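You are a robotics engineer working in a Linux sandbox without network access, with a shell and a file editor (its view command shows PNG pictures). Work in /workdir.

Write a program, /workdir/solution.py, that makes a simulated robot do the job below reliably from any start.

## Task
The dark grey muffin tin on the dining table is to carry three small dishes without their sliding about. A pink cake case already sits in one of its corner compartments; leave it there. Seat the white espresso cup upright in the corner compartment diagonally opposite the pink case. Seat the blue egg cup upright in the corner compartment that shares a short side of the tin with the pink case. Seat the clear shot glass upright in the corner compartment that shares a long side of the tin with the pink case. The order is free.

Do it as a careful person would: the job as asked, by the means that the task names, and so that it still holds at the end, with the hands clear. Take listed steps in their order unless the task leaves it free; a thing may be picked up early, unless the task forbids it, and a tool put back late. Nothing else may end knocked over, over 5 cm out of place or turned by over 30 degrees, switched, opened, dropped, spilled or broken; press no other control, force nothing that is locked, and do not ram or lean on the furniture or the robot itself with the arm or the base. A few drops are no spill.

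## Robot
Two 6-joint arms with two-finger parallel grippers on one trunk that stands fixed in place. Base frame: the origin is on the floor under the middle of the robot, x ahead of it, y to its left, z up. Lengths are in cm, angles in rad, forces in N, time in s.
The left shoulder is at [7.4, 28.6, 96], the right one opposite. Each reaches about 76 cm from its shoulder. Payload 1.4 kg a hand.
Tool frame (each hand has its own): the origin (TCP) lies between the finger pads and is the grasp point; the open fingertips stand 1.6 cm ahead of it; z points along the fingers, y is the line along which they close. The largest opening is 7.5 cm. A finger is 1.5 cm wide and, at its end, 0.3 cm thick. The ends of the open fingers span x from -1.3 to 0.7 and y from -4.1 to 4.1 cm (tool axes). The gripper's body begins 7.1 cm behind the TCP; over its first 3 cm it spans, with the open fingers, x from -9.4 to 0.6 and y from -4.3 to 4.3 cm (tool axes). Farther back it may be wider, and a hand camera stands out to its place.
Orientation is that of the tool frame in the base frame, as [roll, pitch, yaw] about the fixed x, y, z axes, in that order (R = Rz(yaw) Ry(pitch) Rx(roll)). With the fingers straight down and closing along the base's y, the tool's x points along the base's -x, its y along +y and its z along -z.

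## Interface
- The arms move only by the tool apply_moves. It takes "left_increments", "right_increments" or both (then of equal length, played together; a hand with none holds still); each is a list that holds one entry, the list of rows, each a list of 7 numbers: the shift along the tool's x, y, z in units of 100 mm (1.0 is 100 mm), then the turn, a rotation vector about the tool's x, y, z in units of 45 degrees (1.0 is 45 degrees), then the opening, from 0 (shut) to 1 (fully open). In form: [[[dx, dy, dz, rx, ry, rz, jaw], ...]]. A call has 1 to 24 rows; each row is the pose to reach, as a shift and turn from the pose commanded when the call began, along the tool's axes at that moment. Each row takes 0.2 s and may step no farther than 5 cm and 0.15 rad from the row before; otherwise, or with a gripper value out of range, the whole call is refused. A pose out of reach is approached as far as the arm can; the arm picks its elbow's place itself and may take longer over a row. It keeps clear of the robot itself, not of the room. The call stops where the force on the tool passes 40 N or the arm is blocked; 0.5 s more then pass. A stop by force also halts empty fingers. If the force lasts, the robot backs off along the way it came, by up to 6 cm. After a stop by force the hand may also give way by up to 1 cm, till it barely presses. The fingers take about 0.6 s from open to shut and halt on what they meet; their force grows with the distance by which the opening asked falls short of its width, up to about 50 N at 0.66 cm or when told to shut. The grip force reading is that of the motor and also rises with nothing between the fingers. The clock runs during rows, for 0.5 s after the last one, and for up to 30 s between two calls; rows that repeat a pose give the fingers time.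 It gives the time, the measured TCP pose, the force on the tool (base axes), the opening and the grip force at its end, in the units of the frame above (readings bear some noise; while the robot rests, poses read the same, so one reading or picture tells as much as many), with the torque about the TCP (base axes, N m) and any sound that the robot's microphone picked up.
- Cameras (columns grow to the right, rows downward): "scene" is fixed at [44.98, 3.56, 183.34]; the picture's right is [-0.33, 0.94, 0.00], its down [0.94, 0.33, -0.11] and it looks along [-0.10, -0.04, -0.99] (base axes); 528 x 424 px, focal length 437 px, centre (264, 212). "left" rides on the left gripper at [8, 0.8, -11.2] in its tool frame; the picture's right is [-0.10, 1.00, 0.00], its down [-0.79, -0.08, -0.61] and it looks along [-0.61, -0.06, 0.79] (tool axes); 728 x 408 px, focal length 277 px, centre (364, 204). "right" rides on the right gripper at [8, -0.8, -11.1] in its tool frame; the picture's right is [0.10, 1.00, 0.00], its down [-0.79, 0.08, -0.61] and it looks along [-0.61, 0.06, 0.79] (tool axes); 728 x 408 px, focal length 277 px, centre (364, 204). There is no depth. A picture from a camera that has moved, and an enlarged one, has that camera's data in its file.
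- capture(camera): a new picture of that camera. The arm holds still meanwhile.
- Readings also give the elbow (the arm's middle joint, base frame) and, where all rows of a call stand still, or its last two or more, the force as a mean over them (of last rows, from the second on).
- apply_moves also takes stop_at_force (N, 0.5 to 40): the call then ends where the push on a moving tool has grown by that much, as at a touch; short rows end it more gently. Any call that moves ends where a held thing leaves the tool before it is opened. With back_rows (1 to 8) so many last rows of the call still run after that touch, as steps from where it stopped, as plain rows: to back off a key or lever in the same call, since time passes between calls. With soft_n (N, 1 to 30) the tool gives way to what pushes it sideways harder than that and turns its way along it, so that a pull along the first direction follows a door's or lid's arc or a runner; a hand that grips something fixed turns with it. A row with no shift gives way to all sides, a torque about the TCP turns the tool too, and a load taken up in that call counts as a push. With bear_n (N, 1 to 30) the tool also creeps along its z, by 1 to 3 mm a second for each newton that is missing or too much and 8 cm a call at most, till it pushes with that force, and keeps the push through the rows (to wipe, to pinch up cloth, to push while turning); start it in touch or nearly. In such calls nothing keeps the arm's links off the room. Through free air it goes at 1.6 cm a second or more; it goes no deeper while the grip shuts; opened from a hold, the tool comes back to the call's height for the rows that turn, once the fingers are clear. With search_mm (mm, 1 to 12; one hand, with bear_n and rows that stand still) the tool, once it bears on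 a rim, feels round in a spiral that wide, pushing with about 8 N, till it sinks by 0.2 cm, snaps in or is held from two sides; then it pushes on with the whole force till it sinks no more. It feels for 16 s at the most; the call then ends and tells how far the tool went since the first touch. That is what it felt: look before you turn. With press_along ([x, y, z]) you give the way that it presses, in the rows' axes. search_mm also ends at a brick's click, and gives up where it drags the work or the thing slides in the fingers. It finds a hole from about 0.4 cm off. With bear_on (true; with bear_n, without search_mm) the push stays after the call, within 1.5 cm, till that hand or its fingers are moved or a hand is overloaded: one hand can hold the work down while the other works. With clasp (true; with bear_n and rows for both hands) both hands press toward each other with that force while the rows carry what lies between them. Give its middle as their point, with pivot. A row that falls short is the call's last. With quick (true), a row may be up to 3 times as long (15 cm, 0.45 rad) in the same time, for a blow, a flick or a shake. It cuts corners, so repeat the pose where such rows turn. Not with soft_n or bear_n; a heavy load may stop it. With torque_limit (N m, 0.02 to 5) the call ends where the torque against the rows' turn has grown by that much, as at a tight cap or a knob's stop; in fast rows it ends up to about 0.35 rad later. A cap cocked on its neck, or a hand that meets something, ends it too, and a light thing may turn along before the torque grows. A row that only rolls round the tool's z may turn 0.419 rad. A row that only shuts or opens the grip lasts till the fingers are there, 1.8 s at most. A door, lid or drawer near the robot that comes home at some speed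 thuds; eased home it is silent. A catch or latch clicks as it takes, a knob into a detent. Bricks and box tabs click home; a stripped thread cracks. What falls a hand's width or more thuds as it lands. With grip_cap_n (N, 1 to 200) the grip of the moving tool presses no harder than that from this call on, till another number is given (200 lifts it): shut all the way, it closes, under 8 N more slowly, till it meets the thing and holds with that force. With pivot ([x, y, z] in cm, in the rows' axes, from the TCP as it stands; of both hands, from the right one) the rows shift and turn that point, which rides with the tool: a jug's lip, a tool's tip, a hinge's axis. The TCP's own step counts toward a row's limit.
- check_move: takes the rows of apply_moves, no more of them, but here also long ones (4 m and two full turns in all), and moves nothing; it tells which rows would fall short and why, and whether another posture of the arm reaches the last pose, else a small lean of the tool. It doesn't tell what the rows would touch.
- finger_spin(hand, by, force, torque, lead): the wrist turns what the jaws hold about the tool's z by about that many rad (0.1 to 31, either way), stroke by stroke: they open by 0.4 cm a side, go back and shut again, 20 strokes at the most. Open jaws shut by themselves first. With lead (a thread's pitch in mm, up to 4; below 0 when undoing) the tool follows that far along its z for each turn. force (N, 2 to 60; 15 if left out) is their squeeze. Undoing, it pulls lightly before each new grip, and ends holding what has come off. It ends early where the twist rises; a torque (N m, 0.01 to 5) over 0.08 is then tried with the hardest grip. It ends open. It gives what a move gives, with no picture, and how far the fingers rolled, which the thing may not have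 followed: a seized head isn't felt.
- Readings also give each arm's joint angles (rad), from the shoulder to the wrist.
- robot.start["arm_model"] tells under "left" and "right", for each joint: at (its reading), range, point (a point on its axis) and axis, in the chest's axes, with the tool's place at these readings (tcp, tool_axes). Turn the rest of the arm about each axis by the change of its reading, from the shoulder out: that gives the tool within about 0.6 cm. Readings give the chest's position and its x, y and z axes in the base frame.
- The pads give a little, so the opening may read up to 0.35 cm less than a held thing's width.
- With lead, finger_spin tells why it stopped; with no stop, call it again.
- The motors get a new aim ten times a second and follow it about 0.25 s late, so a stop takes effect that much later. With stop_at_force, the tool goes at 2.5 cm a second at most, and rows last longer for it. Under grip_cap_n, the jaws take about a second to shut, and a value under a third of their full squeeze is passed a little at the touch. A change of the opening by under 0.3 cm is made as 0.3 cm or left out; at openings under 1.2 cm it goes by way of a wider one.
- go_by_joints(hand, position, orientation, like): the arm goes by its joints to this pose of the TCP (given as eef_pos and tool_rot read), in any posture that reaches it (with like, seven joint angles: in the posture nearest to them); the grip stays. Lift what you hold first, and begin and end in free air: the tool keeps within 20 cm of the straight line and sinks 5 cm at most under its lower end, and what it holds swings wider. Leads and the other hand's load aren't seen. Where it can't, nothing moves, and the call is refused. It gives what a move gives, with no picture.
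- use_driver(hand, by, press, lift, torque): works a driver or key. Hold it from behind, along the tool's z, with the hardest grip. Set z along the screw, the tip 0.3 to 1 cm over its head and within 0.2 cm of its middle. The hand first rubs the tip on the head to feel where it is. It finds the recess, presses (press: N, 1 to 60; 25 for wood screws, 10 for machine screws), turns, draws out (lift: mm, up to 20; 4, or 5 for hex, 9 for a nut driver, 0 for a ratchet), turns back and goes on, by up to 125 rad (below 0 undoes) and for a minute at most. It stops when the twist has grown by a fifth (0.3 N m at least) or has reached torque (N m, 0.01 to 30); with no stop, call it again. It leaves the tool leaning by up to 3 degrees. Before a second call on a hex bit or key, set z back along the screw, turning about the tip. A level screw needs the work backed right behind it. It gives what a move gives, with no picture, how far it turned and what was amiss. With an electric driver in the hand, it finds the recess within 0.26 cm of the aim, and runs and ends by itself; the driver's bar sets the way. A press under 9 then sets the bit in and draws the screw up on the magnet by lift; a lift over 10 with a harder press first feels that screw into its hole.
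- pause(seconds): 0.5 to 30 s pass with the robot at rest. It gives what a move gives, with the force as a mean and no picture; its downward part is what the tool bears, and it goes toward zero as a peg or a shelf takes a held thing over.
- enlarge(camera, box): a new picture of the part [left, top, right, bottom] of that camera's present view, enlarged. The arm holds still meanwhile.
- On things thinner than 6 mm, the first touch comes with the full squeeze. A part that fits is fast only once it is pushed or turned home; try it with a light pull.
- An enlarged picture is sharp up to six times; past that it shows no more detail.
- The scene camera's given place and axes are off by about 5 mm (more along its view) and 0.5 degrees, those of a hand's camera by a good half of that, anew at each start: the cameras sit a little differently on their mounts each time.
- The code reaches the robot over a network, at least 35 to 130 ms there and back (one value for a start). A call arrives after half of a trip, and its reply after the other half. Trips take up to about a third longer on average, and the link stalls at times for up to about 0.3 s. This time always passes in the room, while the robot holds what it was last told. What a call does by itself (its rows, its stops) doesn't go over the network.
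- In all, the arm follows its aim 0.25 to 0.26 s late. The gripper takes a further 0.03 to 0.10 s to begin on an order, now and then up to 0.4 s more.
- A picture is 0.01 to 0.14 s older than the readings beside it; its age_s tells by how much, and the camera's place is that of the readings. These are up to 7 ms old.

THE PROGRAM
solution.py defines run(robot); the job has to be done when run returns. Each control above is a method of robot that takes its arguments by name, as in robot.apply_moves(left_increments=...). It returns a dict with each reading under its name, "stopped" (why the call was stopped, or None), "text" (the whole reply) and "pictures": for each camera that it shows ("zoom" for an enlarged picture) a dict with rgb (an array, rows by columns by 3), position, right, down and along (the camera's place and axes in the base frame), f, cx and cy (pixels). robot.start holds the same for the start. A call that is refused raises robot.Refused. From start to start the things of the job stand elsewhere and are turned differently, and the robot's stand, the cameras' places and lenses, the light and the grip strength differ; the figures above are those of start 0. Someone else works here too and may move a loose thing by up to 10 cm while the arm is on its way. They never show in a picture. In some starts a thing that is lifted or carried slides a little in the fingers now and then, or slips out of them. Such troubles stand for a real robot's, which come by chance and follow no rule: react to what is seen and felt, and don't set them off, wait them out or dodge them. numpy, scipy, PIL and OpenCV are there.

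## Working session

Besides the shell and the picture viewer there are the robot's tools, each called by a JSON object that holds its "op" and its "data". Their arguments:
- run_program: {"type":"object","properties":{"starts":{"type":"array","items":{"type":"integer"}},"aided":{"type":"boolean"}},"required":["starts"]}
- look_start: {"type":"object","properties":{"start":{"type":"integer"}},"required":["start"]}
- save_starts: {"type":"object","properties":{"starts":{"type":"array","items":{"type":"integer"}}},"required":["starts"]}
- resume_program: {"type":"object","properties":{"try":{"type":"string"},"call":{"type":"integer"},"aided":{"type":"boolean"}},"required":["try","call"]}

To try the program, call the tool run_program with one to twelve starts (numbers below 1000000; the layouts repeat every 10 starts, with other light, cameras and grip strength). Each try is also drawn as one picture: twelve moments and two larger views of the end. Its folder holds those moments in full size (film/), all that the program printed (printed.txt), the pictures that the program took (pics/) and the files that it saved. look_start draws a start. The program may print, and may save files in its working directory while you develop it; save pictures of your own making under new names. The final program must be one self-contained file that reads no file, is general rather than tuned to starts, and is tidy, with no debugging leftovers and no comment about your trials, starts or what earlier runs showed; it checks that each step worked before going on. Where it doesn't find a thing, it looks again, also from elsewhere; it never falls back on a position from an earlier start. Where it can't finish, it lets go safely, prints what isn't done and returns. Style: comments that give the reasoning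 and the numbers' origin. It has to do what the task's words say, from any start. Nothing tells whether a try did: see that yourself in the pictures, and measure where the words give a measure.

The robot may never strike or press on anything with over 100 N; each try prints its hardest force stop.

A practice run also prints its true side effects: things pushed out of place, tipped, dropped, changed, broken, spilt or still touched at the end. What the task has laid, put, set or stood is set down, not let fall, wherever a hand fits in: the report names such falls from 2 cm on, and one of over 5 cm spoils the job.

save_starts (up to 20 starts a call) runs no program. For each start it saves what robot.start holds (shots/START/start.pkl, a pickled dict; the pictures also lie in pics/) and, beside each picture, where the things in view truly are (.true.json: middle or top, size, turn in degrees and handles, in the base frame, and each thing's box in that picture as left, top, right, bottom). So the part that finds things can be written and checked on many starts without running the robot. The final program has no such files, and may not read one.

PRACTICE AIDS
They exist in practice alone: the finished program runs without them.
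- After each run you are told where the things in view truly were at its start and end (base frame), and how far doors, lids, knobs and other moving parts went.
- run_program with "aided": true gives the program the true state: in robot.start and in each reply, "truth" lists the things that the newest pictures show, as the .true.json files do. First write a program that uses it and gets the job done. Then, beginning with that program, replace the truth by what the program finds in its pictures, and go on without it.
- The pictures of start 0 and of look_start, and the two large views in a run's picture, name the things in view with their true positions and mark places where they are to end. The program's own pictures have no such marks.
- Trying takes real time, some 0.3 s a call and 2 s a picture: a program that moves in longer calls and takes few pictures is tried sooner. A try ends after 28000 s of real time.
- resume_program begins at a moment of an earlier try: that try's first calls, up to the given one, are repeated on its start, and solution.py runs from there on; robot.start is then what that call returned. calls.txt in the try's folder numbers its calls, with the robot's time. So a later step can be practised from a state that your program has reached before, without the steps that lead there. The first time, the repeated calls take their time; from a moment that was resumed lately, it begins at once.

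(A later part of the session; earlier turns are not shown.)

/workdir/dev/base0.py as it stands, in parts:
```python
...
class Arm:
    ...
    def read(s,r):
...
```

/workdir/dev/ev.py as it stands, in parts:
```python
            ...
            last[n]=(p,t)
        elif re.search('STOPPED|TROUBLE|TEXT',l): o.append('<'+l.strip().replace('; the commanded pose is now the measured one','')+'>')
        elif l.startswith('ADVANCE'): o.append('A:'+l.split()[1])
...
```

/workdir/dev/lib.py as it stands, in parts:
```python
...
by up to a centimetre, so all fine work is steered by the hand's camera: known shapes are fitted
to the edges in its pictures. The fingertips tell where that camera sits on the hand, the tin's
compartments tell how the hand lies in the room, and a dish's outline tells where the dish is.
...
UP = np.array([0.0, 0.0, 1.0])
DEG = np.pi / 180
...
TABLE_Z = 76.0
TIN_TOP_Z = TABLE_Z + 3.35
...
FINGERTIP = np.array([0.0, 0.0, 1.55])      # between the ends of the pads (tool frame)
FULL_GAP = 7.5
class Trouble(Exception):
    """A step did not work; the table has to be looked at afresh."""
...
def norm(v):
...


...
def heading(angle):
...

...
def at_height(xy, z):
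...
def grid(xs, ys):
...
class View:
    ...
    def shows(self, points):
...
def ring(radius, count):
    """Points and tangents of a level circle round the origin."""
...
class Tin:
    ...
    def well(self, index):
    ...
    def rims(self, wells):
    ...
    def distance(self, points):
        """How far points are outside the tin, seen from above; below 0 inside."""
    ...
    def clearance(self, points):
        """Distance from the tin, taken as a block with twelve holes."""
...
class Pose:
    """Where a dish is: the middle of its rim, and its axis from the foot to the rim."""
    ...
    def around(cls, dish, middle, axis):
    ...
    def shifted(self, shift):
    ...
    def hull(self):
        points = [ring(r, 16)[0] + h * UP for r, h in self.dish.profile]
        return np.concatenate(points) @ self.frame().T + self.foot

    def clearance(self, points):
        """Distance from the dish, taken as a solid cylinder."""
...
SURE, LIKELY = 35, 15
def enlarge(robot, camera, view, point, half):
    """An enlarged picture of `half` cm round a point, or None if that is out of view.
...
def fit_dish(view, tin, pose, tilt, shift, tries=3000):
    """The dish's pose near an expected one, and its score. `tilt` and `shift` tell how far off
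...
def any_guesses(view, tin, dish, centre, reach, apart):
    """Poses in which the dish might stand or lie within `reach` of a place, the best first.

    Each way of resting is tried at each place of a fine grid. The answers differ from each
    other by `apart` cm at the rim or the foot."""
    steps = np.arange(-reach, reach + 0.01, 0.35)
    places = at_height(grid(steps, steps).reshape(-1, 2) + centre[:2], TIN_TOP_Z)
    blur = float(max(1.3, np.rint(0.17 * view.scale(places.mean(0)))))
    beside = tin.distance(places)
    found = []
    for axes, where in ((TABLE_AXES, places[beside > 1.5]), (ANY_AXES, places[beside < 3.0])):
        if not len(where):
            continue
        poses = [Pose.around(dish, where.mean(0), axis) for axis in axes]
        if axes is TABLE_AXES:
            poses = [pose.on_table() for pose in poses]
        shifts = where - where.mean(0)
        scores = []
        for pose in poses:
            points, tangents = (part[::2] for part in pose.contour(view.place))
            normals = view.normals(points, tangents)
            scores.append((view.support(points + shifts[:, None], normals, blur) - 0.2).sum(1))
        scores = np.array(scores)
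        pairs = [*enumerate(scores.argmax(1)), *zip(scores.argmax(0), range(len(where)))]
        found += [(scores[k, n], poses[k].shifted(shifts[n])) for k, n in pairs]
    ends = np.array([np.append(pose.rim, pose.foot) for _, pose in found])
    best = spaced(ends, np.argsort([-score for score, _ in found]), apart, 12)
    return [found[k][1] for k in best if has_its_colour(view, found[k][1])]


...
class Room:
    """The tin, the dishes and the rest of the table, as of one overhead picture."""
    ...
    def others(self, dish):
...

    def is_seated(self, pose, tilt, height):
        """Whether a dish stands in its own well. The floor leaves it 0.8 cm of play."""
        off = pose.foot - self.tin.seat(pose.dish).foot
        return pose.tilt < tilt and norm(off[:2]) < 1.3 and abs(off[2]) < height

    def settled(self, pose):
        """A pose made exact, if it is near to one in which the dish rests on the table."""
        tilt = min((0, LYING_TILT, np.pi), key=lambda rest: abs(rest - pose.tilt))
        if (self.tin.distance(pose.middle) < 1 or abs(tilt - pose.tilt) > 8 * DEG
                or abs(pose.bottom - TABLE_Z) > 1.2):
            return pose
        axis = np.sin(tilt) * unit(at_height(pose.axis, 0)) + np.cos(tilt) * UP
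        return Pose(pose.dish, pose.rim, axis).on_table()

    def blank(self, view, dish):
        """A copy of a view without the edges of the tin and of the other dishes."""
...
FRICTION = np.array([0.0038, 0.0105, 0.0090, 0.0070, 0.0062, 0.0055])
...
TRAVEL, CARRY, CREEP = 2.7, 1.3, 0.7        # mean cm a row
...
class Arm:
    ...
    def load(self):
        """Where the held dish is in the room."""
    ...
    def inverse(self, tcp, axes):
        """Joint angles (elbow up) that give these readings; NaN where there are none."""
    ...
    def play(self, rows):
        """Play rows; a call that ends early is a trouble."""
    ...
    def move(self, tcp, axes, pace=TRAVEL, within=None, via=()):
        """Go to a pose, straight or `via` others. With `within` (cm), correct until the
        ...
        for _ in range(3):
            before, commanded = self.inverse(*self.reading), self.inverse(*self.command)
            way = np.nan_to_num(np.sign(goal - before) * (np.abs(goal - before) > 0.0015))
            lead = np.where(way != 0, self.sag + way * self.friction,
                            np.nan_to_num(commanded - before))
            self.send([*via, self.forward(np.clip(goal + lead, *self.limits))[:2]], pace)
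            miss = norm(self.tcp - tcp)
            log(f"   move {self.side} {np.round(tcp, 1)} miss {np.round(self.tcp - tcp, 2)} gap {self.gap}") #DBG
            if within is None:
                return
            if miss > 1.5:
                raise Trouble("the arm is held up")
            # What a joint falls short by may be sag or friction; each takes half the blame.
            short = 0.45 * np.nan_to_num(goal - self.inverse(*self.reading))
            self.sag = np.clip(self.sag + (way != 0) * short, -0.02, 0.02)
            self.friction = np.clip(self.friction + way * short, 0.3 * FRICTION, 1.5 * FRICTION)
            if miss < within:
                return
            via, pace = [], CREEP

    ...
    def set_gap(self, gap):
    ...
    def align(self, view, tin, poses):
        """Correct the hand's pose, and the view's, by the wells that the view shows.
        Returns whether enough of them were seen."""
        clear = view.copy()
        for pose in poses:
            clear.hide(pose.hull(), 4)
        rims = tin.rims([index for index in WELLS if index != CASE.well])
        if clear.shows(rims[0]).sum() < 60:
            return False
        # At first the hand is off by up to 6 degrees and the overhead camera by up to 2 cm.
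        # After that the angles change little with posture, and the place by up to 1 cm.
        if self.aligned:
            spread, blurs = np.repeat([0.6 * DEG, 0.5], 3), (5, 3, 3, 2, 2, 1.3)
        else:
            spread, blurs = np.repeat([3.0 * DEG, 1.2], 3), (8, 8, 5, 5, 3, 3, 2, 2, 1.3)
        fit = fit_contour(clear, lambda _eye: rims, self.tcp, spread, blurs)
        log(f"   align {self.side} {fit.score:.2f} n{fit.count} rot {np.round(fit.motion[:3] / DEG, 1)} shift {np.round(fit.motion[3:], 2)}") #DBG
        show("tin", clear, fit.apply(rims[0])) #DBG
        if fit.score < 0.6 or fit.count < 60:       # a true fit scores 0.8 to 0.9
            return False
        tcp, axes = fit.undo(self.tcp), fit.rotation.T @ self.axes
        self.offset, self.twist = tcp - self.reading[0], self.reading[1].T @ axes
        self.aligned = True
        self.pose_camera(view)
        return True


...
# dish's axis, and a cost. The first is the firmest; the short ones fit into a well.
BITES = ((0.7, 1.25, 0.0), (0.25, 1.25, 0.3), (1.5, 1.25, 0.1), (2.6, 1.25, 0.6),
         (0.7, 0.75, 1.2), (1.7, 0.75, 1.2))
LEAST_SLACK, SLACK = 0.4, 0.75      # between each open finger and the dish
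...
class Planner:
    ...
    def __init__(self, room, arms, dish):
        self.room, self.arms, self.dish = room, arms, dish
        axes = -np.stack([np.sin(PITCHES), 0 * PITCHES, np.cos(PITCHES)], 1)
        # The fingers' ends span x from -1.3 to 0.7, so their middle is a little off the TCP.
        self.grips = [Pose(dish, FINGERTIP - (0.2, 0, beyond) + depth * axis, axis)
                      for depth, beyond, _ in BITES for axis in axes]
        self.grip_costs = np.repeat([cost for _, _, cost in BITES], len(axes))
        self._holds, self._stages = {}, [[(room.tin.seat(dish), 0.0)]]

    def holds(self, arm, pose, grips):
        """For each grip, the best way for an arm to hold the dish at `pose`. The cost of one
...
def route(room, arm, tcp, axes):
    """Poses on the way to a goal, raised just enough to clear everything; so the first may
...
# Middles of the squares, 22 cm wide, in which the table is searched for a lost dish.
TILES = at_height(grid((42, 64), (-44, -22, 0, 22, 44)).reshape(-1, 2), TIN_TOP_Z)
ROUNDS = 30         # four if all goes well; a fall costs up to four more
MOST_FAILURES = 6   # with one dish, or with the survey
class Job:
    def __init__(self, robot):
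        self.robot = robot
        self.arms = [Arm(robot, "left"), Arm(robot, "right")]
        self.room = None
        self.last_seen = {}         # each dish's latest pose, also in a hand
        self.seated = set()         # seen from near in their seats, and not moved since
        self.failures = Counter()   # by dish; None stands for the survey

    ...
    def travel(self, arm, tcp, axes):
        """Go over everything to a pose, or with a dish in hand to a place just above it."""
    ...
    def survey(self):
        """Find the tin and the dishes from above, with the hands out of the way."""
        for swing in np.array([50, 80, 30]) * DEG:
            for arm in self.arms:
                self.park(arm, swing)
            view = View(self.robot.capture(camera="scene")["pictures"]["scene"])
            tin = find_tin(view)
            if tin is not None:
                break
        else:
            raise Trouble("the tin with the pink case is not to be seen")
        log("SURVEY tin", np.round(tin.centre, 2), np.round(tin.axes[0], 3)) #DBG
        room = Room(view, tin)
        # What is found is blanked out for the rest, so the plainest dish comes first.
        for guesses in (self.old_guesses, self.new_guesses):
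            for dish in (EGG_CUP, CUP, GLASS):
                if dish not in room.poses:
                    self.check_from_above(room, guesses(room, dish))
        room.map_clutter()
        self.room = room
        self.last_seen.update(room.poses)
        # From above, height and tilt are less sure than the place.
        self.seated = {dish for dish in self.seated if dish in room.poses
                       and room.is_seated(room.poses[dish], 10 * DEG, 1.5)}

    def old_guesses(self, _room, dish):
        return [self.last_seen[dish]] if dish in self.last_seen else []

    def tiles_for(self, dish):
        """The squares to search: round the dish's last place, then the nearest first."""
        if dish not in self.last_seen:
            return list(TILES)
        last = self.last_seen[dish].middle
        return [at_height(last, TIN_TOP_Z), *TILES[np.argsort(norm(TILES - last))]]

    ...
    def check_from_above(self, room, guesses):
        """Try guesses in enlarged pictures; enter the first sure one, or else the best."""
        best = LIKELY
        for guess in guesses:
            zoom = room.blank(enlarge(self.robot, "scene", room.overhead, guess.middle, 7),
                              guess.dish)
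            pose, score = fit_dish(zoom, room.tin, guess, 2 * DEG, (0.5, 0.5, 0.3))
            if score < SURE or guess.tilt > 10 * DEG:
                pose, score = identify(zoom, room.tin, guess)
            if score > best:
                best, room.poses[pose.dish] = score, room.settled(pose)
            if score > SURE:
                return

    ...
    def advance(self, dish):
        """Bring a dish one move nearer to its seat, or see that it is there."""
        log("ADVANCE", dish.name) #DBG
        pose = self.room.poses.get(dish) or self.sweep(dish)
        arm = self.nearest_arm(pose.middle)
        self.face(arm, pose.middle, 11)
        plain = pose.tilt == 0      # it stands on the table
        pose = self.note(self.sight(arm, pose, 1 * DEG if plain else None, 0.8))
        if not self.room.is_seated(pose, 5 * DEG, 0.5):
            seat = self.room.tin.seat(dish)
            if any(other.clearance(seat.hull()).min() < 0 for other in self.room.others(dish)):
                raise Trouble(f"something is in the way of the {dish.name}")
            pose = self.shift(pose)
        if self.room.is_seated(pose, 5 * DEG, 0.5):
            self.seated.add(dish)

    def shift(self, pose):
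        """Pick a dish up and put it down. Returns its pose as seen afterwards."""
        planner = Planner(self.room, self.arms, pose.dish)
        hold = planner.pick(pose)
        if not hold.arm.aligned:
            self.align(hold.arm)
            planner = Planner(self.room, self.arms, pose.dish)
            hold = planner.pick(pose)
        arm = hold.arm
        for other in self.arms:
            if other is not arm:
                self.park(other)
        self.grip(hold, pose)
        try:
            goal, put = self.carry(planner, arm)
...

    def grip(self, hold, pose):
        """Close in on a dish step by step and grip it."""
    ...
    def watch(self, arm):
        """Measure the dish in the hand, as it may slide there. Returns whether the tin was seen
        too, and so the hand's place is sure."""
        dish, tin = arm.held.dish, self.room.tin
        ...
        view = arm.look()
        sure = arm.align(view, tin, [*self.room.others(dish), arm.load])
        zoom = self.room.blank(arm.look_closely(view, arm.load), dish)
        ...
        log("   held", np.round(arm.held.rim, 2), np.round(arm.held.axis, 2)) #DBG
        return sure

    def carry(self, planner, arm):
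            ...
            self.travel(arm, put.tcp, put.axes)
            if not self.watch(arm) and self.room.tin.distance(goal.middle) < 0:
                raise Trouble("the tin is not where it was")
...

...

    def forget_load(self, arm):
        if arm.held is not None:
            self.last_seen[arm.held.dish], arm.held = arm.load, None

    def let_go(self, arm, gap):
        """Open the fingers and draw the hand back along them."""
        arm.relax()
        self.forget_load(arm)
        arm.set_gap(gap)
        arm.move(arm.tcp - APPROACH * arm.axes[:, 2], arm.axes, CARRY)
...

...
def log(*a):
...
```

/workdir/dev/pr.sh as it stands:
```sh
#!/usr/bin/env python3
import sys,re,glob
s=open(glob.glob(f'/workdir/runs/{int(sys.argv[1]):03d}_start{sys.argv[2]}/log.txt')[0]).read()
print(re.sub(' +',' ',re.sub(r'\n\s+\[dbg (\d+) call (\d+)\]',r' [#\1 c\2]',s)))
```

```bash
cd /workdir; python3 - <<'E'
p='dev/parts/20_vision.py'; s=open(p).read()
s=s.replace('''        points = [ring(r, 16)[0] + h * UP for r, h in self.dish.profile]
''','''        """Points all over the outside."""
        radii, heights = np.array(self.dish.profile).T
        points = [ring(np.interp(h, heights, radii), 16)[0] + h * UP
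                  for h in np.linspace(0, self.dish.height, 8)]
''')
open(p,'w').write(s)

p='dev/parts/30_scene.py'; s=open(p).read()
s=s.replace('''    places = at_height(grid(steps, steps).reshape(-1, 2) + centre[:2], TIN_TOP_Z)''','''    places = at_height(grid(steps, steps).reshape(-1, 2), 0) + centre''')
open(p,'w').write(s)

p='dev/parts/35_room.py'; s=open(p).read()
s=s.replace('''    def settled(self, pose):''','''    def dropped(self, pose, way=-UP):
        """A pose slid along a downward line to where the dish meets the table or the tin."""
        shifts = np.arange(-4, 12, 0.1)[:, None] * way / -way[2]
        # Shrunk by a tenth, a dish that is seen a little askew does not catch in its well.
        points = pose.middle + 0.9 * (pose.hull() - pose.middle) + shifts[:, None]
        sunk = ((points[..., 2] < TABLE_Z) | (self.tin.clearance(points) < 0)).any(1)
        return pose.shifted(shifts[max(sunk.argmax() - 2, 0)])

    def settled(self, pose):''')
open(p,'w').write(s)

p='dev/parts/40_arm.py'; s=open(p).read()
s=s.replace('''        Returns whether enough of them were seen."""''','''        Returns whether they fit, or None if too little of them is in view."""''')
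s=s.replace('''        if clear.shows(rims[0]).sum() < 60:
            return False''','''        if clear.shows(rims[0]).sum() < (35 if self.aligned else 100):     # 28 to a well
            return None''')
s=s.replace('''        if fit.score < 0.6 or fit.count < 60:       # a true fit scores 0.8 to 0.9''','''        if fit.score < 0.6:     # a true fit scores 0.8 to 0.95''')
s=s.replace('''            # What a joint falls short by may be sag or friction; each takes half the blame.
            short = 0.45 * np.nan_to_num(goal - self.inverse(*self.reading))
            self.sag = np.clip(self.sag + (way != 0) * short, -0.02, 0.02)
            self.friction = np.clip(self.friction + way * short, 0.3 * FRICTION, 1.5 * FRICTION)''','''            # What a joint falls short by is mostly sag, which changes with posture and load.
            short = np.nan_to_num(goal - self.inverse(*self.reading))
            self.sag = np.clip(self.sag + 0.7 * (way != 0) * short, -0.02, 0.02)
            self.friction = np.clip(self.friction + 0.2 * way * short, FRICTION / 3, 1.5 * FRICTION)''')
s=s.replace('''            if within is None:
                return
            if miss > 1.5''','''            log_joints(self, before, goal, goal + lead, within) #DBG
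            if within is None:
                return
            if miss > 1.5''')
open(p,'w').write(s)

p='dev/parts/45_plan.py'; s=open(p).read()
s=s.replace('''BITES = ((0.7, 1.25, 0.0), (0.25, 1.25, 0.3), (1.5, 1.25, 0.1), (2.6, 1.25, 0.6),
         (0.7, 0.75, 1.2), (1.7, 0.75, 1.2))''','''BITES = ((0.4, 1.25, 0.0), (1.0, 1.25, 0.1), (1.6, 1.25, 0.2), (2.6, 1.25, 0.6),
         (0.5, 0.75, 1.2), (1.7, 0.75, 1.2))''')
s=s.replace('''        # The fingers' ends span x from -1.3 to 0.7, so their middle is a little off the TCP.
        self.grips = [Pose(dish, FINGERTIP - (0.2, 0, beyond) + depth * axis, axis)''','''        self.grips = [Pose(dish, FINGERTIP - beyond * UP + depth * axis, axis)''')
open(p,'w').write(s)

p='dev/parts/50_job.py'; s=open(p).read()
s=s.replace("-1, 2), TIN_TOP_Z)\nROUNDS","-1, 2), TIN_TOP_Z + 1)\nROUNDS")
s=s.replace("return [at_height(last, TIN_TOP_Z), *TILES","return [at_height(last, TILES[0, 2]), *TILES")
s=s.replace('''        self.failures = Counter()''','''        self.fresh = set()          # those of them that were seen after the latest grip
        self.failures = Counter()''')
s=s.replace('''        room = Room(view, tin)
        # What''','''        room = Room(view, tin)
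        self.seated = {dish for dish in self.seated if self.is_still_seated(room, dish)}
        room.poses.update({dish: self.last_seen[dish] for dish in self.seated})
        # What''')
s=s.replace('''        self.last_seen.update(room.poses)
        # From above, height and tilt are less sure than the place.
        self.seated = {dish for dish in self.seated if dish in room.poses
                       and room.is_seated(room.poses[dish], 10 * DEG, 1.5)}
''','''        self.last_seen.update(room.poses)

    def zoom_from_above(self, room, pose):
        return room.blank(enlarge(self.robot, "scene", room.overhead, pose.middle, 7), pose.dish)

    def is_still_seated(self, room, dish):
        """Whether later work has left a seated dish as it was."""
        pose = self.last_seen[dish]
        return room.is_seated(pose) and (dish in self.fresh or fit_dish(
            self.zoom_from_above(room, pose), room.tin, pose, 1 * DEG, 0.3)[1] > LIKELY)
''')
s=s.replace('''            zoom = room.blank(enlarge(self.robot, "scene", room.overhead, guess.middle, 7),
                              guess.dish)
''','''            zoom = self.zoom_from_above(room, guess)
''')
s=s.replace('''                best, room.poses[pose.dish] = score, room.settled(pose)
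''','''                # From so far away the distance is unsure, but the dish must rest on something.
                pose = room.dropped(pose, pose.middle - room.overhead.place)
                best, room.poses[pose.dish] = score, room.settled(pose)
''')
s=s.replace("is_seated(pose, 5 * DEG, 0.5)","is_seated(pose)")
s=s.replace('''            self.seated.add(dish)
''','''            self.seated.add(dish)
            self.fresh.add(dish)
''')
s=s.replace('''        self.grip(hold, pose)
        try''','''        self.fresh.clear()
        self.grip(hold, pose)
        try''')
s=s.replace('''Returns whether the tin was seen
        too, and so the hand's place is sure."""''','''Returns whether the wells are
        where they should be, or None if they are out of view."""''').replace("sure = arm.align","fits = arm.align").replace("        return sure","        return fits")
s=s.replace("if not self.watch(arm) and self.room","if self.watch(arm) is False and self.room")
s=s.replace('''            self.forget_load(arm)
            with suppress''','''            if arm.held is not None:
                self.last_seen[arm.held.dish], arm.held = self.room.dropped(arm.load), None
            with suppress''')
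s=s.replace('''    def forget_load(self, arm):
        if arm.held is not None:
            self.last_seen[arm.held.dish], arm.held = arm.load, None

''','').replace('''        self.forget_load(arm)
        arm.set_gap(gap)''','''        if arm.held is not None:
            self.last_seen[arm.held.dish], arm.held = arm.load, None
        arm.set_gap(gap)''')
open(p,'w').write(s)

p='dev/parts/35_room.py'; s=open(p).read()
s=s.replace('''    def is_seated(self, pose, tilt, height):
        """Whether a dish stands in its own well. The floor leaves it 0.8 cm of play."""''','''    def is_seated(self, pose):
        """Whether a dish stands upright in its own well, whose floor leaves it 0.8 cm of play."""''').replace("pose.tilt < tilt and norm(off[:2]) < 1.3 and abs(off[2]) < height","pose.tilt < 5 * DEG and norm(off[:2]) < 1.3 and abs(off[2]) < 0.5")
open(p,'w').write(s)

p='dev/parts/90_debug.py'; s=open(p).read()
s+='''

def log_joints(arm, before, goal, command, within):
    import json
    with open("joints.jsonl", "a") as f:
        print(json.dumps([arm.side, arm.held and arm.held.dish.name, within, before.tolist(), goal.tolist(), command.tolist(), arm.inverse(*arm.reading).tolist()]), file=f)
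'''
open(p,'w').write(s)
E
cat > dev/scen.py <<'E'


# Practice only: lets each dish go once in an awkward way, so that the recovery can be tried.
SCEN_MODES = MODES
_carry = Job.carry
_count = Counter()


def _awkward(self, planner, arm):
    dish = arm.held.dish
    _count[dish] += 1
    if _count[dish] > 1:
        return _carry(self, planner, arm)
    rng = np.random.default_rng(int(self.robot.start["pictures"]["scene"]["rgb"].sum()) + len(dish.name))
    goal, put = planner.put(arm)
    start = arm.load
    arm.move(*route(self.room, arm, put.tcp, put.axes)[0], CARRY)
    mode = rng.choice(SCEN_MODES)
    for _ in range(300):
        if mode == "table":
            tilt, place, floor = rng.uniform(30, 50) * DEG, start.middle + 2 * heading(rng.uniform(-1.5, 1.5)), TABLE_Z + 0.3
            way = rng.uniform(-2.0, 2.0)
        else:
            tilt, floor, way = rng.uniform(0, 35) * DEG, TIN_TOP_Z + 1.2, rng.uniform(-np.pi, np.pi)
            place = start.middle + rng.uniform(0.45, 1.15) * (goal.middle - start.middle) + rng.normal(size=3) * 1.5
            if self.room.tin.distance(place) > 0.5:
                continue
        axis = np.sin(tilt) * heading(way) + np.cos(tilt) * UP
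        pose = Pose.around(dish, place, axis)
        pose = pose.shifted((floor - pose.bottom) * UP)
        if min(o.clearance(pose.hull()).min() for o in self.room.others(dish)) < 1 or self.room.tin.clearance(pose.hull()).min() < 0.3:
            continue
        hold = planner.holds(arm, pose, [arm.held])[0]
        if hold.cost < 50:
            break
    else:
        return _carry(self, planner, arm)
    log(f"SCEN {mode} {dish.name} at {np.round(pose.middle, 1)} tilt {tilt / DEG:.0f} way {way / DEG:.0f}")
    self.travel(arm, hold.tcp, hold.axes)
    arm.move(hold.tcp, hold.axes, CREEP)
    arm.set_gap(FULL_GAP)
    raise Trouble("SCEN let go")


Job.carry = _awkward
_put_back = Job.put_back
Job.put_back = lambda self, pose, hold: _put_back(self, pose, hold) if hold.arm.jaw == 0 else None
E
cat > dev/build.sh <<'E'
#!/bin/bash
# dev build: with debug lines. "final": strip them. "scen MODES": add the practice scenario.
cd /workdir
if [ "$1" = final ]; then cat dev/parts/[1-8]*.py | grep -v '#DBG' | sed -e :a -e '/^\n*$/{$d;N;ba' -e '}' > solution.py
else cat dev/parts/*.py > solution.py; fi
if [ "$1" = scen ]; then sed "s/= MODES/= $2/" dev/scen.py >> solution.py; fi
cat dev/parts/*.py > dev/lib.py
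python3 -m py_compile solution.py && wc -l solution.py
E
sed -i "s/STOPPED|TROUBLE|TEXT/STOPPED|TROUBLE|TEXT|^SCEN/" dev/ev.py
dev/build.sh scen "['table']"
```

```text
1691 solution.py
```

{"op": "run_program", "data": {"starts": [3,4], "aided": true}}

```text
start 3: the program ran to its end; ended at 540 s after 312 calls; force stops 0; side effects: espresso cup tipped; shot glass tipped; picture: runs/013_start3/film.png
truly, at the start (base frame, cm): espresso cup middle [50.4, -28.3, 78.8], turned 94.0 degrees; muffin tin top [57.3, -17.0, 76.5], turned -90.0 degrees; egg cup middle [43.2, 24.0, 78.4], turned -103.0 degrees; muffin tin top [57.3, 7.0, 76.5], turned -90.0 degrees; shot glass middle [36.9, -27.9, 78.8], turned -173.0 degrees; muffin tin top [40.7, -17.0, 76.4], turned -90.0 degrees; cake case middle [40.7, 7.0, 78.1], turned -90.0 degrees; muffin tin middle [49.0, -5.0, 77.7], turned -90.0 degrees
truly, at the end (base frame, cm): espresso cup middle [52.7, -33.4, 78.7], turned 13.0 degrees; muffin tin top [57.4, -16.8, 76.5], turned -89.0 degrees; egg cup middle [57.2, 7.0, 78.9], turned -125.0 degrees; muffin tin top [57.0, 7.2, 76.5], turned -89.0 degrees; shot glass middle [41.0, -30.7, 77.9], turned -163.0 degrees; muffin tin top [40.7, -17.1, 76.4], turned -89.0 degrees
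Starting afresh, as SCEN let go.
Starting afresh, as SCEN let go.
Starting afresh, as the egg cup is not where it was.
Starting afresh, as a pose is out of reach.
Starting afresh, as the shot glass is not where it was.
Starting afresh, as SCEN let go.
Starting afresh, as a pose is out of reach.
Starting afresh, as the shot glass is not where it was.
Starting afresh, as a pose is out of reach.
Starting afresh, as the shot glass is not where it was.
Starting afresh, as a pose is out of reach.
Starting afresh, as the shot glass is not where it was.
Starting afresh, as a pose is out of reach.
Starting afresh, as the shot glass is not where it was.
Not done: the espresso cup was not seen upright in its compartment.
Not done: the shot glass was not seen upright in its compartment.

start 4: the program ran to its end; ended at 211 s after 138 calls; force stops 0; side effects: egg cup tipped; shot glass tipped; picture: runs/013_start4/film.png
truly, at the start (base frame, cm): espresso cup middle [46.0, -28.2, 78.8], turned 49.0 degrees; muffin tin top [52.3, -17.0, 76.5], turned -90.0 degrees; egg cup middle [48.7, 32.4, 78.4], turned 135.0 degrees; muffin tin top [52.3, 7.0, 76.5], turned -90.0 degrees; shot glass middle [32.9, -30.1, 78.8], turned -16.0 degrees; muffin tin top [35.7, -17.0, 76.4], turned -90.0 degrees; cake case middle [35.7, 7.0, 78.1], turned -90.0 degrees; muffin tin middle [44.0, -5.0, 77.7], turned -90.0 degrees; table runner middle [68.0, 22.8, 75.0], its own corners [[52.6, 120.8, 76.1], [52.8, -58.2, 58.0], [82.4, -58.3, 56.3], [82.5, 119.7, 76.1]], 96% lying open; lemon middle [65.5, 33.5, 79.8], turned -93.0 degrees
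truly, at the end (base frame, cm): espresso cup middle [52.3, -17.0, 79.9], turned 140.0 degrees; muffin tin top [52.3, -17.0, 76.5], turned -90.0 degrees; egg cup middle [50.5, 28.6, 78.2], turned 170.0 degrees; muffin tin top [52.3, 7.0, 76.5], turned -90.0 degrees; shot glass middle [35.6, -28.7, 77.9], turned -12.0 degrees; muffin tin top [35.7, -17.0, 76.4], turned -90.0 degrees; muffin tin middle [44.0, -5.0, 77.7], turned -90.0 degrees; cake case middle [35.7, 7.0, 78.2], turned -90.0 degrees; table runner middle [68.0, 22.8, 75.0], its own corners [[52.6, 120.8, 76.1], [52.8, -58.2, 58.0], [82.4, -58.3, 56.3], [82.5, 119.7, 76.1]], 96% lying open
Starting afresh, as SCEN let go.
Starting afresh, as SCEN let go.
Starting afresh, as SCEN let go.
Starting afresh, as a pose is out of reach.
Starting afresh, as a pose is out of reach.
Starting afresh, as a pose is out of reach.
Starting afresh, as a pose is out of reach.
Starting afresh, as a pose is out of reach.
Starting afresh, as a pose is out of reach.
Not done: the shot glass was not seen upright in its compartment.
Not done: the egg cup was not seen upright in its compartment.
```

```bash
cd /workdir; dev/ev.py 13; dev/pr.sh 13 4 | grep -v "align\|fingers" | grep -m1 "TROUBLE a pose" -B75 -A30 | cut -c1-170
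```

```text
== 013_start3
A:espresso gap 6.1 <SCEN table espresso cup at [ 51.6 -30.4  79.6] tilt 37 way -89> [espresso cup [50.0, -28.2, 83.0]/1->[49.7, -28.7, 81.7]/22 c24] [espresso cup [49.7, -28.7, 81.7]/22->[50.9, -30.3, 80.7]/39 c25] [espresso cup [51.1, -30.3, 79.5]/38->[52.7, -33.4, 78.7]/86 c27] <TROUBLE SCEN let go> A:shot gap 4.35 <SCEN table shot glass at [ 39.3 -28.3  79.5] tilt 42 way -82> [shot glass [36.8, -27.9, 83.5]/0->[36.6, -29.0, 81.9]/20 c50] [shot glass [36.6, -29.0, 81.9]/20->[39.3, -28.5, 80.8]/41 c51] [shot glass [39.2, -28.4, 79.6]/41->[41.6, -30.4, 78.0]/84 c53] <TROUBLE SCEN let go> A:egg [egg cup [43.2, 24.0, 78.4]/0->[38.2, 15.5, 78.4]/0 c73] <TROUBLE the egg cup is not where it was> A:espresso <TROUBLE a pose is out of reach> A:shot <TROUBLE the shot glass is not where it was> A:egg gap 4.46 <SCEN table egg cup at [40.4 16.3 79.4] tilt 47 way -71> [egg cup [37.9, 15.4, 83.0]/0->[39.1, 15.9, 80.7]/23 c128] [egg cup [39.1, 15.9, 80.7]/23->[39.6, 16.3, 79.1]/46 c129] [egg cup [39.5, 16.3, 79.1]/47->[40.7, 16.5, 78.2]/86 c131] <TROUBLE SCEN let go> A:espresso <TROUBLE a pose is out of reach> A:shot <TROUBLE the shot glass is not where it was> A:egg gap 4.45 A:egg [egg cup [47.5, 35.2, 78.1]/86->[47.3, 36.5, 78.2]/87 c220] gap 4.46 [egg cup [46.4, 36.8, 81.3]/88->[53.2, 23.9, 83.5]/45 c225] [egg cup [53.2, 23.9, 83.5]/45->[56.2, 8.4, 83.7]/3 c226] A:espresso <TROUBLE a pose is out of reach> A:shot <TROUBLE the shot glass is not where it was> A:espresso <TROUBLE a pose is out of reach> A:shot <TROUBLE the shot glass is not where it was> A:espresso <TROUBLE a pose is out of reach> A:shot <TROUBLE the shot glass is not where it was> | END {'espresso': 86, 'shot': 85}
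== 013_start4
A:espresso gap 6.12 <SCEN table espresso cup at [ 47.6 -28.8  79.6] tilt 36 way -86> [espresso cup [45.9, -28.2, 83.4]/1->[45.8, -27.9, 82.0]/18 c26] [espresso cup [45.8, -27.9, 82.0]/18->[48.4, -27.7, 81.4]/38 c27] [espresso cup [48.5, -27.7, 80.3]/39->[48.4, -28.8, 79.0]/59 c29] <TROUBLE SCEN let go> A:shot gap 4.5 <SCEN table shot glass at [ 34.2 -32.4  79.5] tilt 38 way 97> [shot glass [33.0, -30.0, 83.4]/0->[32.5, -30.1, 81.7]/18 c52] [shot glass [32.5, -30.1, 81.7]/18->[33.8, -31.5, 80.1]/37 c53] [shot glass [34.0, -31.5, 79.2]/37->[35.6, -28.9, 78.0]/84 c55] <TROUBLE SCEN let go> A:egg gap 4.44 <SCEN table egg cup at [49.8 30.3 79.4] tilt 36 way -90> [egg cup [48.5, 32.2, 82.5]/1->[49.6, 30.5, 80.3]/35 c83] [egg cup [49.7, 30.4, 79.1]/35->[50.5, 28.6, 78.2]/86 c85] <TROUBLE SCEN let go> A:espresso gap 6.03 [espresso cup [48.4, -29.0, 83.6]/61->[50.3, -24.1, 83.6]/34 c117] [espresso cup [50.3, -24.1, 83.6]/34->[51.9, -16.7, 82.5]/7 c118] <TROUBLE a pose is out of reach> <TROUBLE a pose is out of reach> <TROUBLE a pose is out of reach> <TROUBLE a pose is out of reach> <TROUBLE a pose is out of reach> <TROUBLE a pose is out of reach> | END {'espresso': 6, 'egg': 86, 'shot': 85}
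 fit egg cup E11 0.49 n84 col [-0.11 0.34 0.49] at [50.37 26.54 78.41] moved [ 0.7 -0.2 0.1] tilt 169 hd -16 [#59 c95]
 fit egg cup E75 0.81 n162 col [0.15 0.41 0.62] at [50.27 27.73 78.56] moved [-0.6 0. 0.3] tilt 87 hd -84 [#60 c95]
 fit egg cup E13 0.51 n82 col [-0.13 0.41 0.55] at [50.43 27.89 78.12] moved [-0.2 -0.1 -0.2] tilt 89 hd 96 [#61 c95]
 fit shot glass E17 0.46 n154 col [-0.2 -0.15 -0.14] at [ 31.01 -29.67 77.95] moved [ 0.2 -0.4 0. ] tilt 83 hd 3 [#62 c97]
 fit shot glass E16 0.45 n154 col [-0.2 -0.15 -0.14] at [ 31.02 -29.7 77.88] moved [ 0.3 0. -0. ] tilt 83 hd 3 [#63 c97]
 fit shot glass E-3 0.32 n82 col [-0.2 -0.15 -0.14] at [ 30.83 -28.5 78.27] moved [-0.3 -0.1 0.2] tilt 85 hd -2
 fit shot glass E1 0.36 n154 col [-0.16 -0.15 -0.14] at [ 32.18 -30.77 78.3 ] moved [0.1 0.1 0.2] tilt 87 hd 175
 fit shot glass E3 0.37 n154 col [-0.15 -0.15 -0.14] at [ 32.17 -30.35 78.57] moved [ 0. -0.1 0.5] tilt 86 hd 176
 fit shot glass E48 0.66 n154 col [-0.2 -0.15 -0.14] at [ 30.67 -27.97 78.06] moved [ 0.2 0.1 -0.2] tilt 90 hd -174 [#64 c97]
 fit shot glass E51 0.68 n154 col [-0.2 -0.15 -0.14] at [ 30.82 -29.48 79.2 ] moved [ 0.4 -0.5 0.9] tilt 90 hd -174 [#65 c97] [#66 c97]
ADVANCE espresso cup
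 move right [ 46.7 -29.9 93.3] miss [ 0.11 -0. -0. ] gap 7.5
 move right [ 46.7 -29.9 89.7] miss [ 0.24 -0.07 0.01] gap 7.5
 fit espresso cup E65 0.78 n152 col [-0.21 -0.19 -0.18] at [ 48.57 -29.8 78.89] moved [-0.2 0.4 1.1] tilt 61 hd -93 [#68 c101]
 fit espresso cup E-7 0.30 n136 col [-0.2 -0.19 -0.18] at [ 46.92 -30.45 79.68] moved [-0.3 0.2 0.9] tilt 7 hd 144
 fit espresso cup E-15 0.25 n151 col [-0.21 -0.19 -0.17] at [ 49.3 -30.22 78.75] moved [-0. 0. 0.1] tilt 79 hd 157
 fit espresso cup E5 0.41 n78 col [-0.21 -0.19 -0.18] at [ 47.86 -29.96 79.62] moved [-0.1 0.2 0.7] tilt 86 hd -67
 fit espresso cup E-21 0.21 n151 col [-0.2 -0.19 -0.17] at [ 49.34 -30.82 78.28] moved [ 0.6 -0.1 -0.4] tilt 81 hd 171
 fit espresso cup E-10 0.23 n82 col [-0.2 -0.19 -0.18] at [ 47.61 -30.66 78.54] moved [ 0.1 0. -0.5] tilt 87 hd 46
 fit espresso cup E4 0.40 n82 col [-0.2 -0.19 -0.17] at [ 48.47 -30.71 78.1 ] moved [ 0.7 0.1 -0.4] tilt 77 hd 21
 PLAN stage 0 cost 3.0 goal [ 52.2 -17.8 79.9] tilt 0 right grip [ 0.5 0. -0.6] pitch -30 z [ 0.03 0.52 -0.85] y [-1. 0.05 0. ] gap 7.7
 move right [ 48.3 -34.6 88.4] miss [-0.03 -0.12 -0.15] gap 7.5
 move right [ 48.3 -34.6 85.1] miss [ 0.17 -0.01 0.08] gap 7.5
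 fit espresso cup E18 0.54 n94 col [-0.19 -0.18 -0.17] at [ 48.57 -30.13 79.04] moved [ 0. -0.3 0.2] tilt 60 hd -93 [#70 c106]
 grip error [-0.07 -0.74 -6.98]
 move right [ 48.4 -33.3 82.8] miss [ 0.08 0.02 -0.07] gap 7.5
 fit espresso cup E51 0.92 n89 col [-0.19 -0.18 -0.17] at [ 48.67 -30.49 79.26] moved [ 0.1 -0.4 0.2] tilt 59 hd -93 [#72 c109]
 grip error [-0.01 0.27 -2.02]
 move right [ 48.6 -32.1 80.4] miss [-0.06 -0. -0.05] gap 7.5
 fit espresso cup E49 0.90 n88 col [-0.19 -0.18 -0.17] at [ 48.63 -30.48 79.2 ] moved [-0.1 -0. -0.1] tilt 61 hd -93 [#74 c112]
 grip error [ 0.05 0.1 -0.05]
 TRUTH espresso cup [48.5, -29.0, 78.9] tilt 61 c113
 gap 6.03
 PLAN stage 0 cost 1.3 goal [ 52.2 -17.8 79.9] tilt 0 right grip [ 0.5 0. -0.5] pitch -31 z [ 0.26 -0.45 -0.85] y [-0.86 -0.52 0.01] gap 7.7
 TRUTH espresso cup [48.4, -29.0, 83.6] tilt 61 c114
 move right [ 48.3 -32.2 85. ] miss [-0.03 -0.02 -0.16] gap 6.03
 fit espresso cup E8 0.48 n58 col [-0.19 -0.18 -0.17] at [ 48.21 -29.86 83.72] moved [-0.2 0.6 -0. ] tilt 61 hd -95 [#76 c116]
 fit espresso cup E22 0.74 n57 col [-0.19 -0.17 -0.17] at [ 48.49 -30.58 83.71] moved [-0. 0. 0.2] tilt 54 hd -96 [#77 c116]
 held [ 0.31 0.01 -0.7 ] [ 0.42 0.06 -0.9 ]
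 PLAN stage 0 cost 1.2 goal [ 52.2 -17.8 79.9] tilt 0 right grip [ 0.3 0. -0.7] pitch -25 z [ 0.11 -0.41 -0.9 ] y [-0.93 -0.38 0.06] gap 7.7
 TRUTH espresso cup [50.3, -24.1, 83.6] tilt 34 c117
 TRUTH espresso cup [51.9, -16.7, 82.5] tilt 7 c118
 move right [ 52.2 -17.8 85.6] miss [-0.11 0.02 -0.22] gap 6.03
 fit espresso cup E28 0.66 n93 col [-0.2 -0.19 -0.18] at [ 51.96 -17.58 82.95] moved [-0.3 0.2 -0.4] tilt 3 hd -175 [#78 c120]
 fit espresso cup E25 0.58 n109 col [-0.2 -0.19 -0.18] at [ 51.88 -17.89 81.54] moved [-0.5 -0.2 -1.9] tilt 7 hd -176 [#79 c120]
 held [-0.09 0.18 -0.4 ] [ 0.4 0.12 -0.91]
 PLAN stage 0 cost 1.3 goal [ 52.2 -17.8 79.9] tilt 0 right grip [-0.1 0.2 -0.4] pitch -24 z [ 0.11 -0.4 -0.91] y [-0.85 -0.51 0.12] gap 7.7
 TRUTH espresso cup [52.0, -16.7, 81.4] tilt 10 c121
 TRUTH cake case [35.6, 7.0, 78.1] tilt 0 c121
 move right [ 52.5 -17.9 84.8] miss [-0.02 -0.06 -0.42] gap 6.03
 fit espresso cup E23 0.58 n100 col [-0.2 -0.19 -0.18] at [ 52.05 -18.2 81.05] moved [-0.1 -0.3 -0.9] tilt 1 hd 84 [#80 c123]
 fit espresso cup E10 0.48 n77 col [-0.2 -0.19 -0.18] at [ 51.97 -18.17 80.35] moved [-0.1 -0.5 -1.6] tilt 4 hd -76 [#81 c123]
 held [-0.28 0.28 0.53] [ 0.38 0.11 -0.92]
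 TRUTH espresso cup [52.2, -16.4, 83.1] tilt 10 c124
 move right [ 52.5 -17.6 86.1] miss [-0.01 0.04 -0.03] gap 6.03
 TRUTH espresso cup [52.1, -16.4, 83.1] tilt 10 c125
 fit espresso cup E15 0.49 n106 col [-0.2 -0.19 -0.18] at [ 52.2 -17.48 82.06] moved [-0.1 -0.1 -0.8] tilt 4 hd -129 [#82 c126]
 fit espresso cup E19 0.52 n112 col [-0.2 -0.19 -0.18] at [ 51.96 -17.35 81.53] moved [-0.3 0. -1.3] tilt 4 hd -118 [#83 c126]
 held [-0.98 0.35 1.69] [ 0.42 0.19 -0.89]
 TRUTH espresso cup [52.1, -16.6, 82.6] tilt 10 c127
 move right [ 52.6 -18.1 85.6] miss [ 0. 0.11 -0.01] gap 6.03
 fit espresso cup E16 0.49 n116 col [-0.2 -0.19 -0.18] at [ 52.02 -17.8 80.19] moved [ 0. 0.1 -0.7] tilt 3 hd -122 [#84 c129]
 fit espresso cup E23 0.55 n113 col [-0.2 -0.19 -0.18] at [ 51.73 -17.4 79.75] moved [-0.1 0.5 -1.2] tilt 3 hd -62 [#85 c129]
 held [-1.9 0.05 2.55] [ 0.45 0.13 -0.89]
 TRUTH espresso cup [52.8, -17.1, 82.6] tilt 10 c130
 move right [ 53.1 -18.5 85.5] miss [ 0.2 0.1 -0.02] gap 6.03
 fit espresso cup E7 0.44 n81 col [-0.2 -0.19 -0.18] at [ 52.44 -17.73 79.67] moved [-0.1 -0.1 -0. ] tilt 6 hd -86 [#86 c132]
 fit espresso cup E9 0.46 n81 col [-0.2 -0.19 -0.18] at [ 52.32 -17.52 79.58] moved [-0.1 -0.1 -0.2] tilt 12 hd -78 [#87 c132]
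 held [-1.9 0.05 2.55] [ 0.45 0.13 -0.89]
 down [ 0.22 0.17 -0.17]
 TRUTH espresso cup [52.8, -17.1, 82.5] tilt 10 c133
 TRUTH espresso cup [52.3, -17.0, 79.9] tilt 6 c134
 TRUTH cake case [35.7, 7.0, 78.2] tilt 0 c134
 move right [ 52.5 -16.1 90.7] miss [0.03 0.02 0.15] gap 7.5
 fit espresso cup E28 0.68 n85 col [-0.21 -0.19 -0.18] at [ 52.29 -18.05 79.88] moved [-0.3 -0.3 0.3] tilt 4 hd -97 [#89 c138]
TROUBLE a pose is out of reach
TROUBLE a pose is out of reach
TROUBLE a pose is out of reach
TROUBLE a pose is out of reach
TROUBLE a pose is out of reach
TROUBLE a pose is out of reach
```

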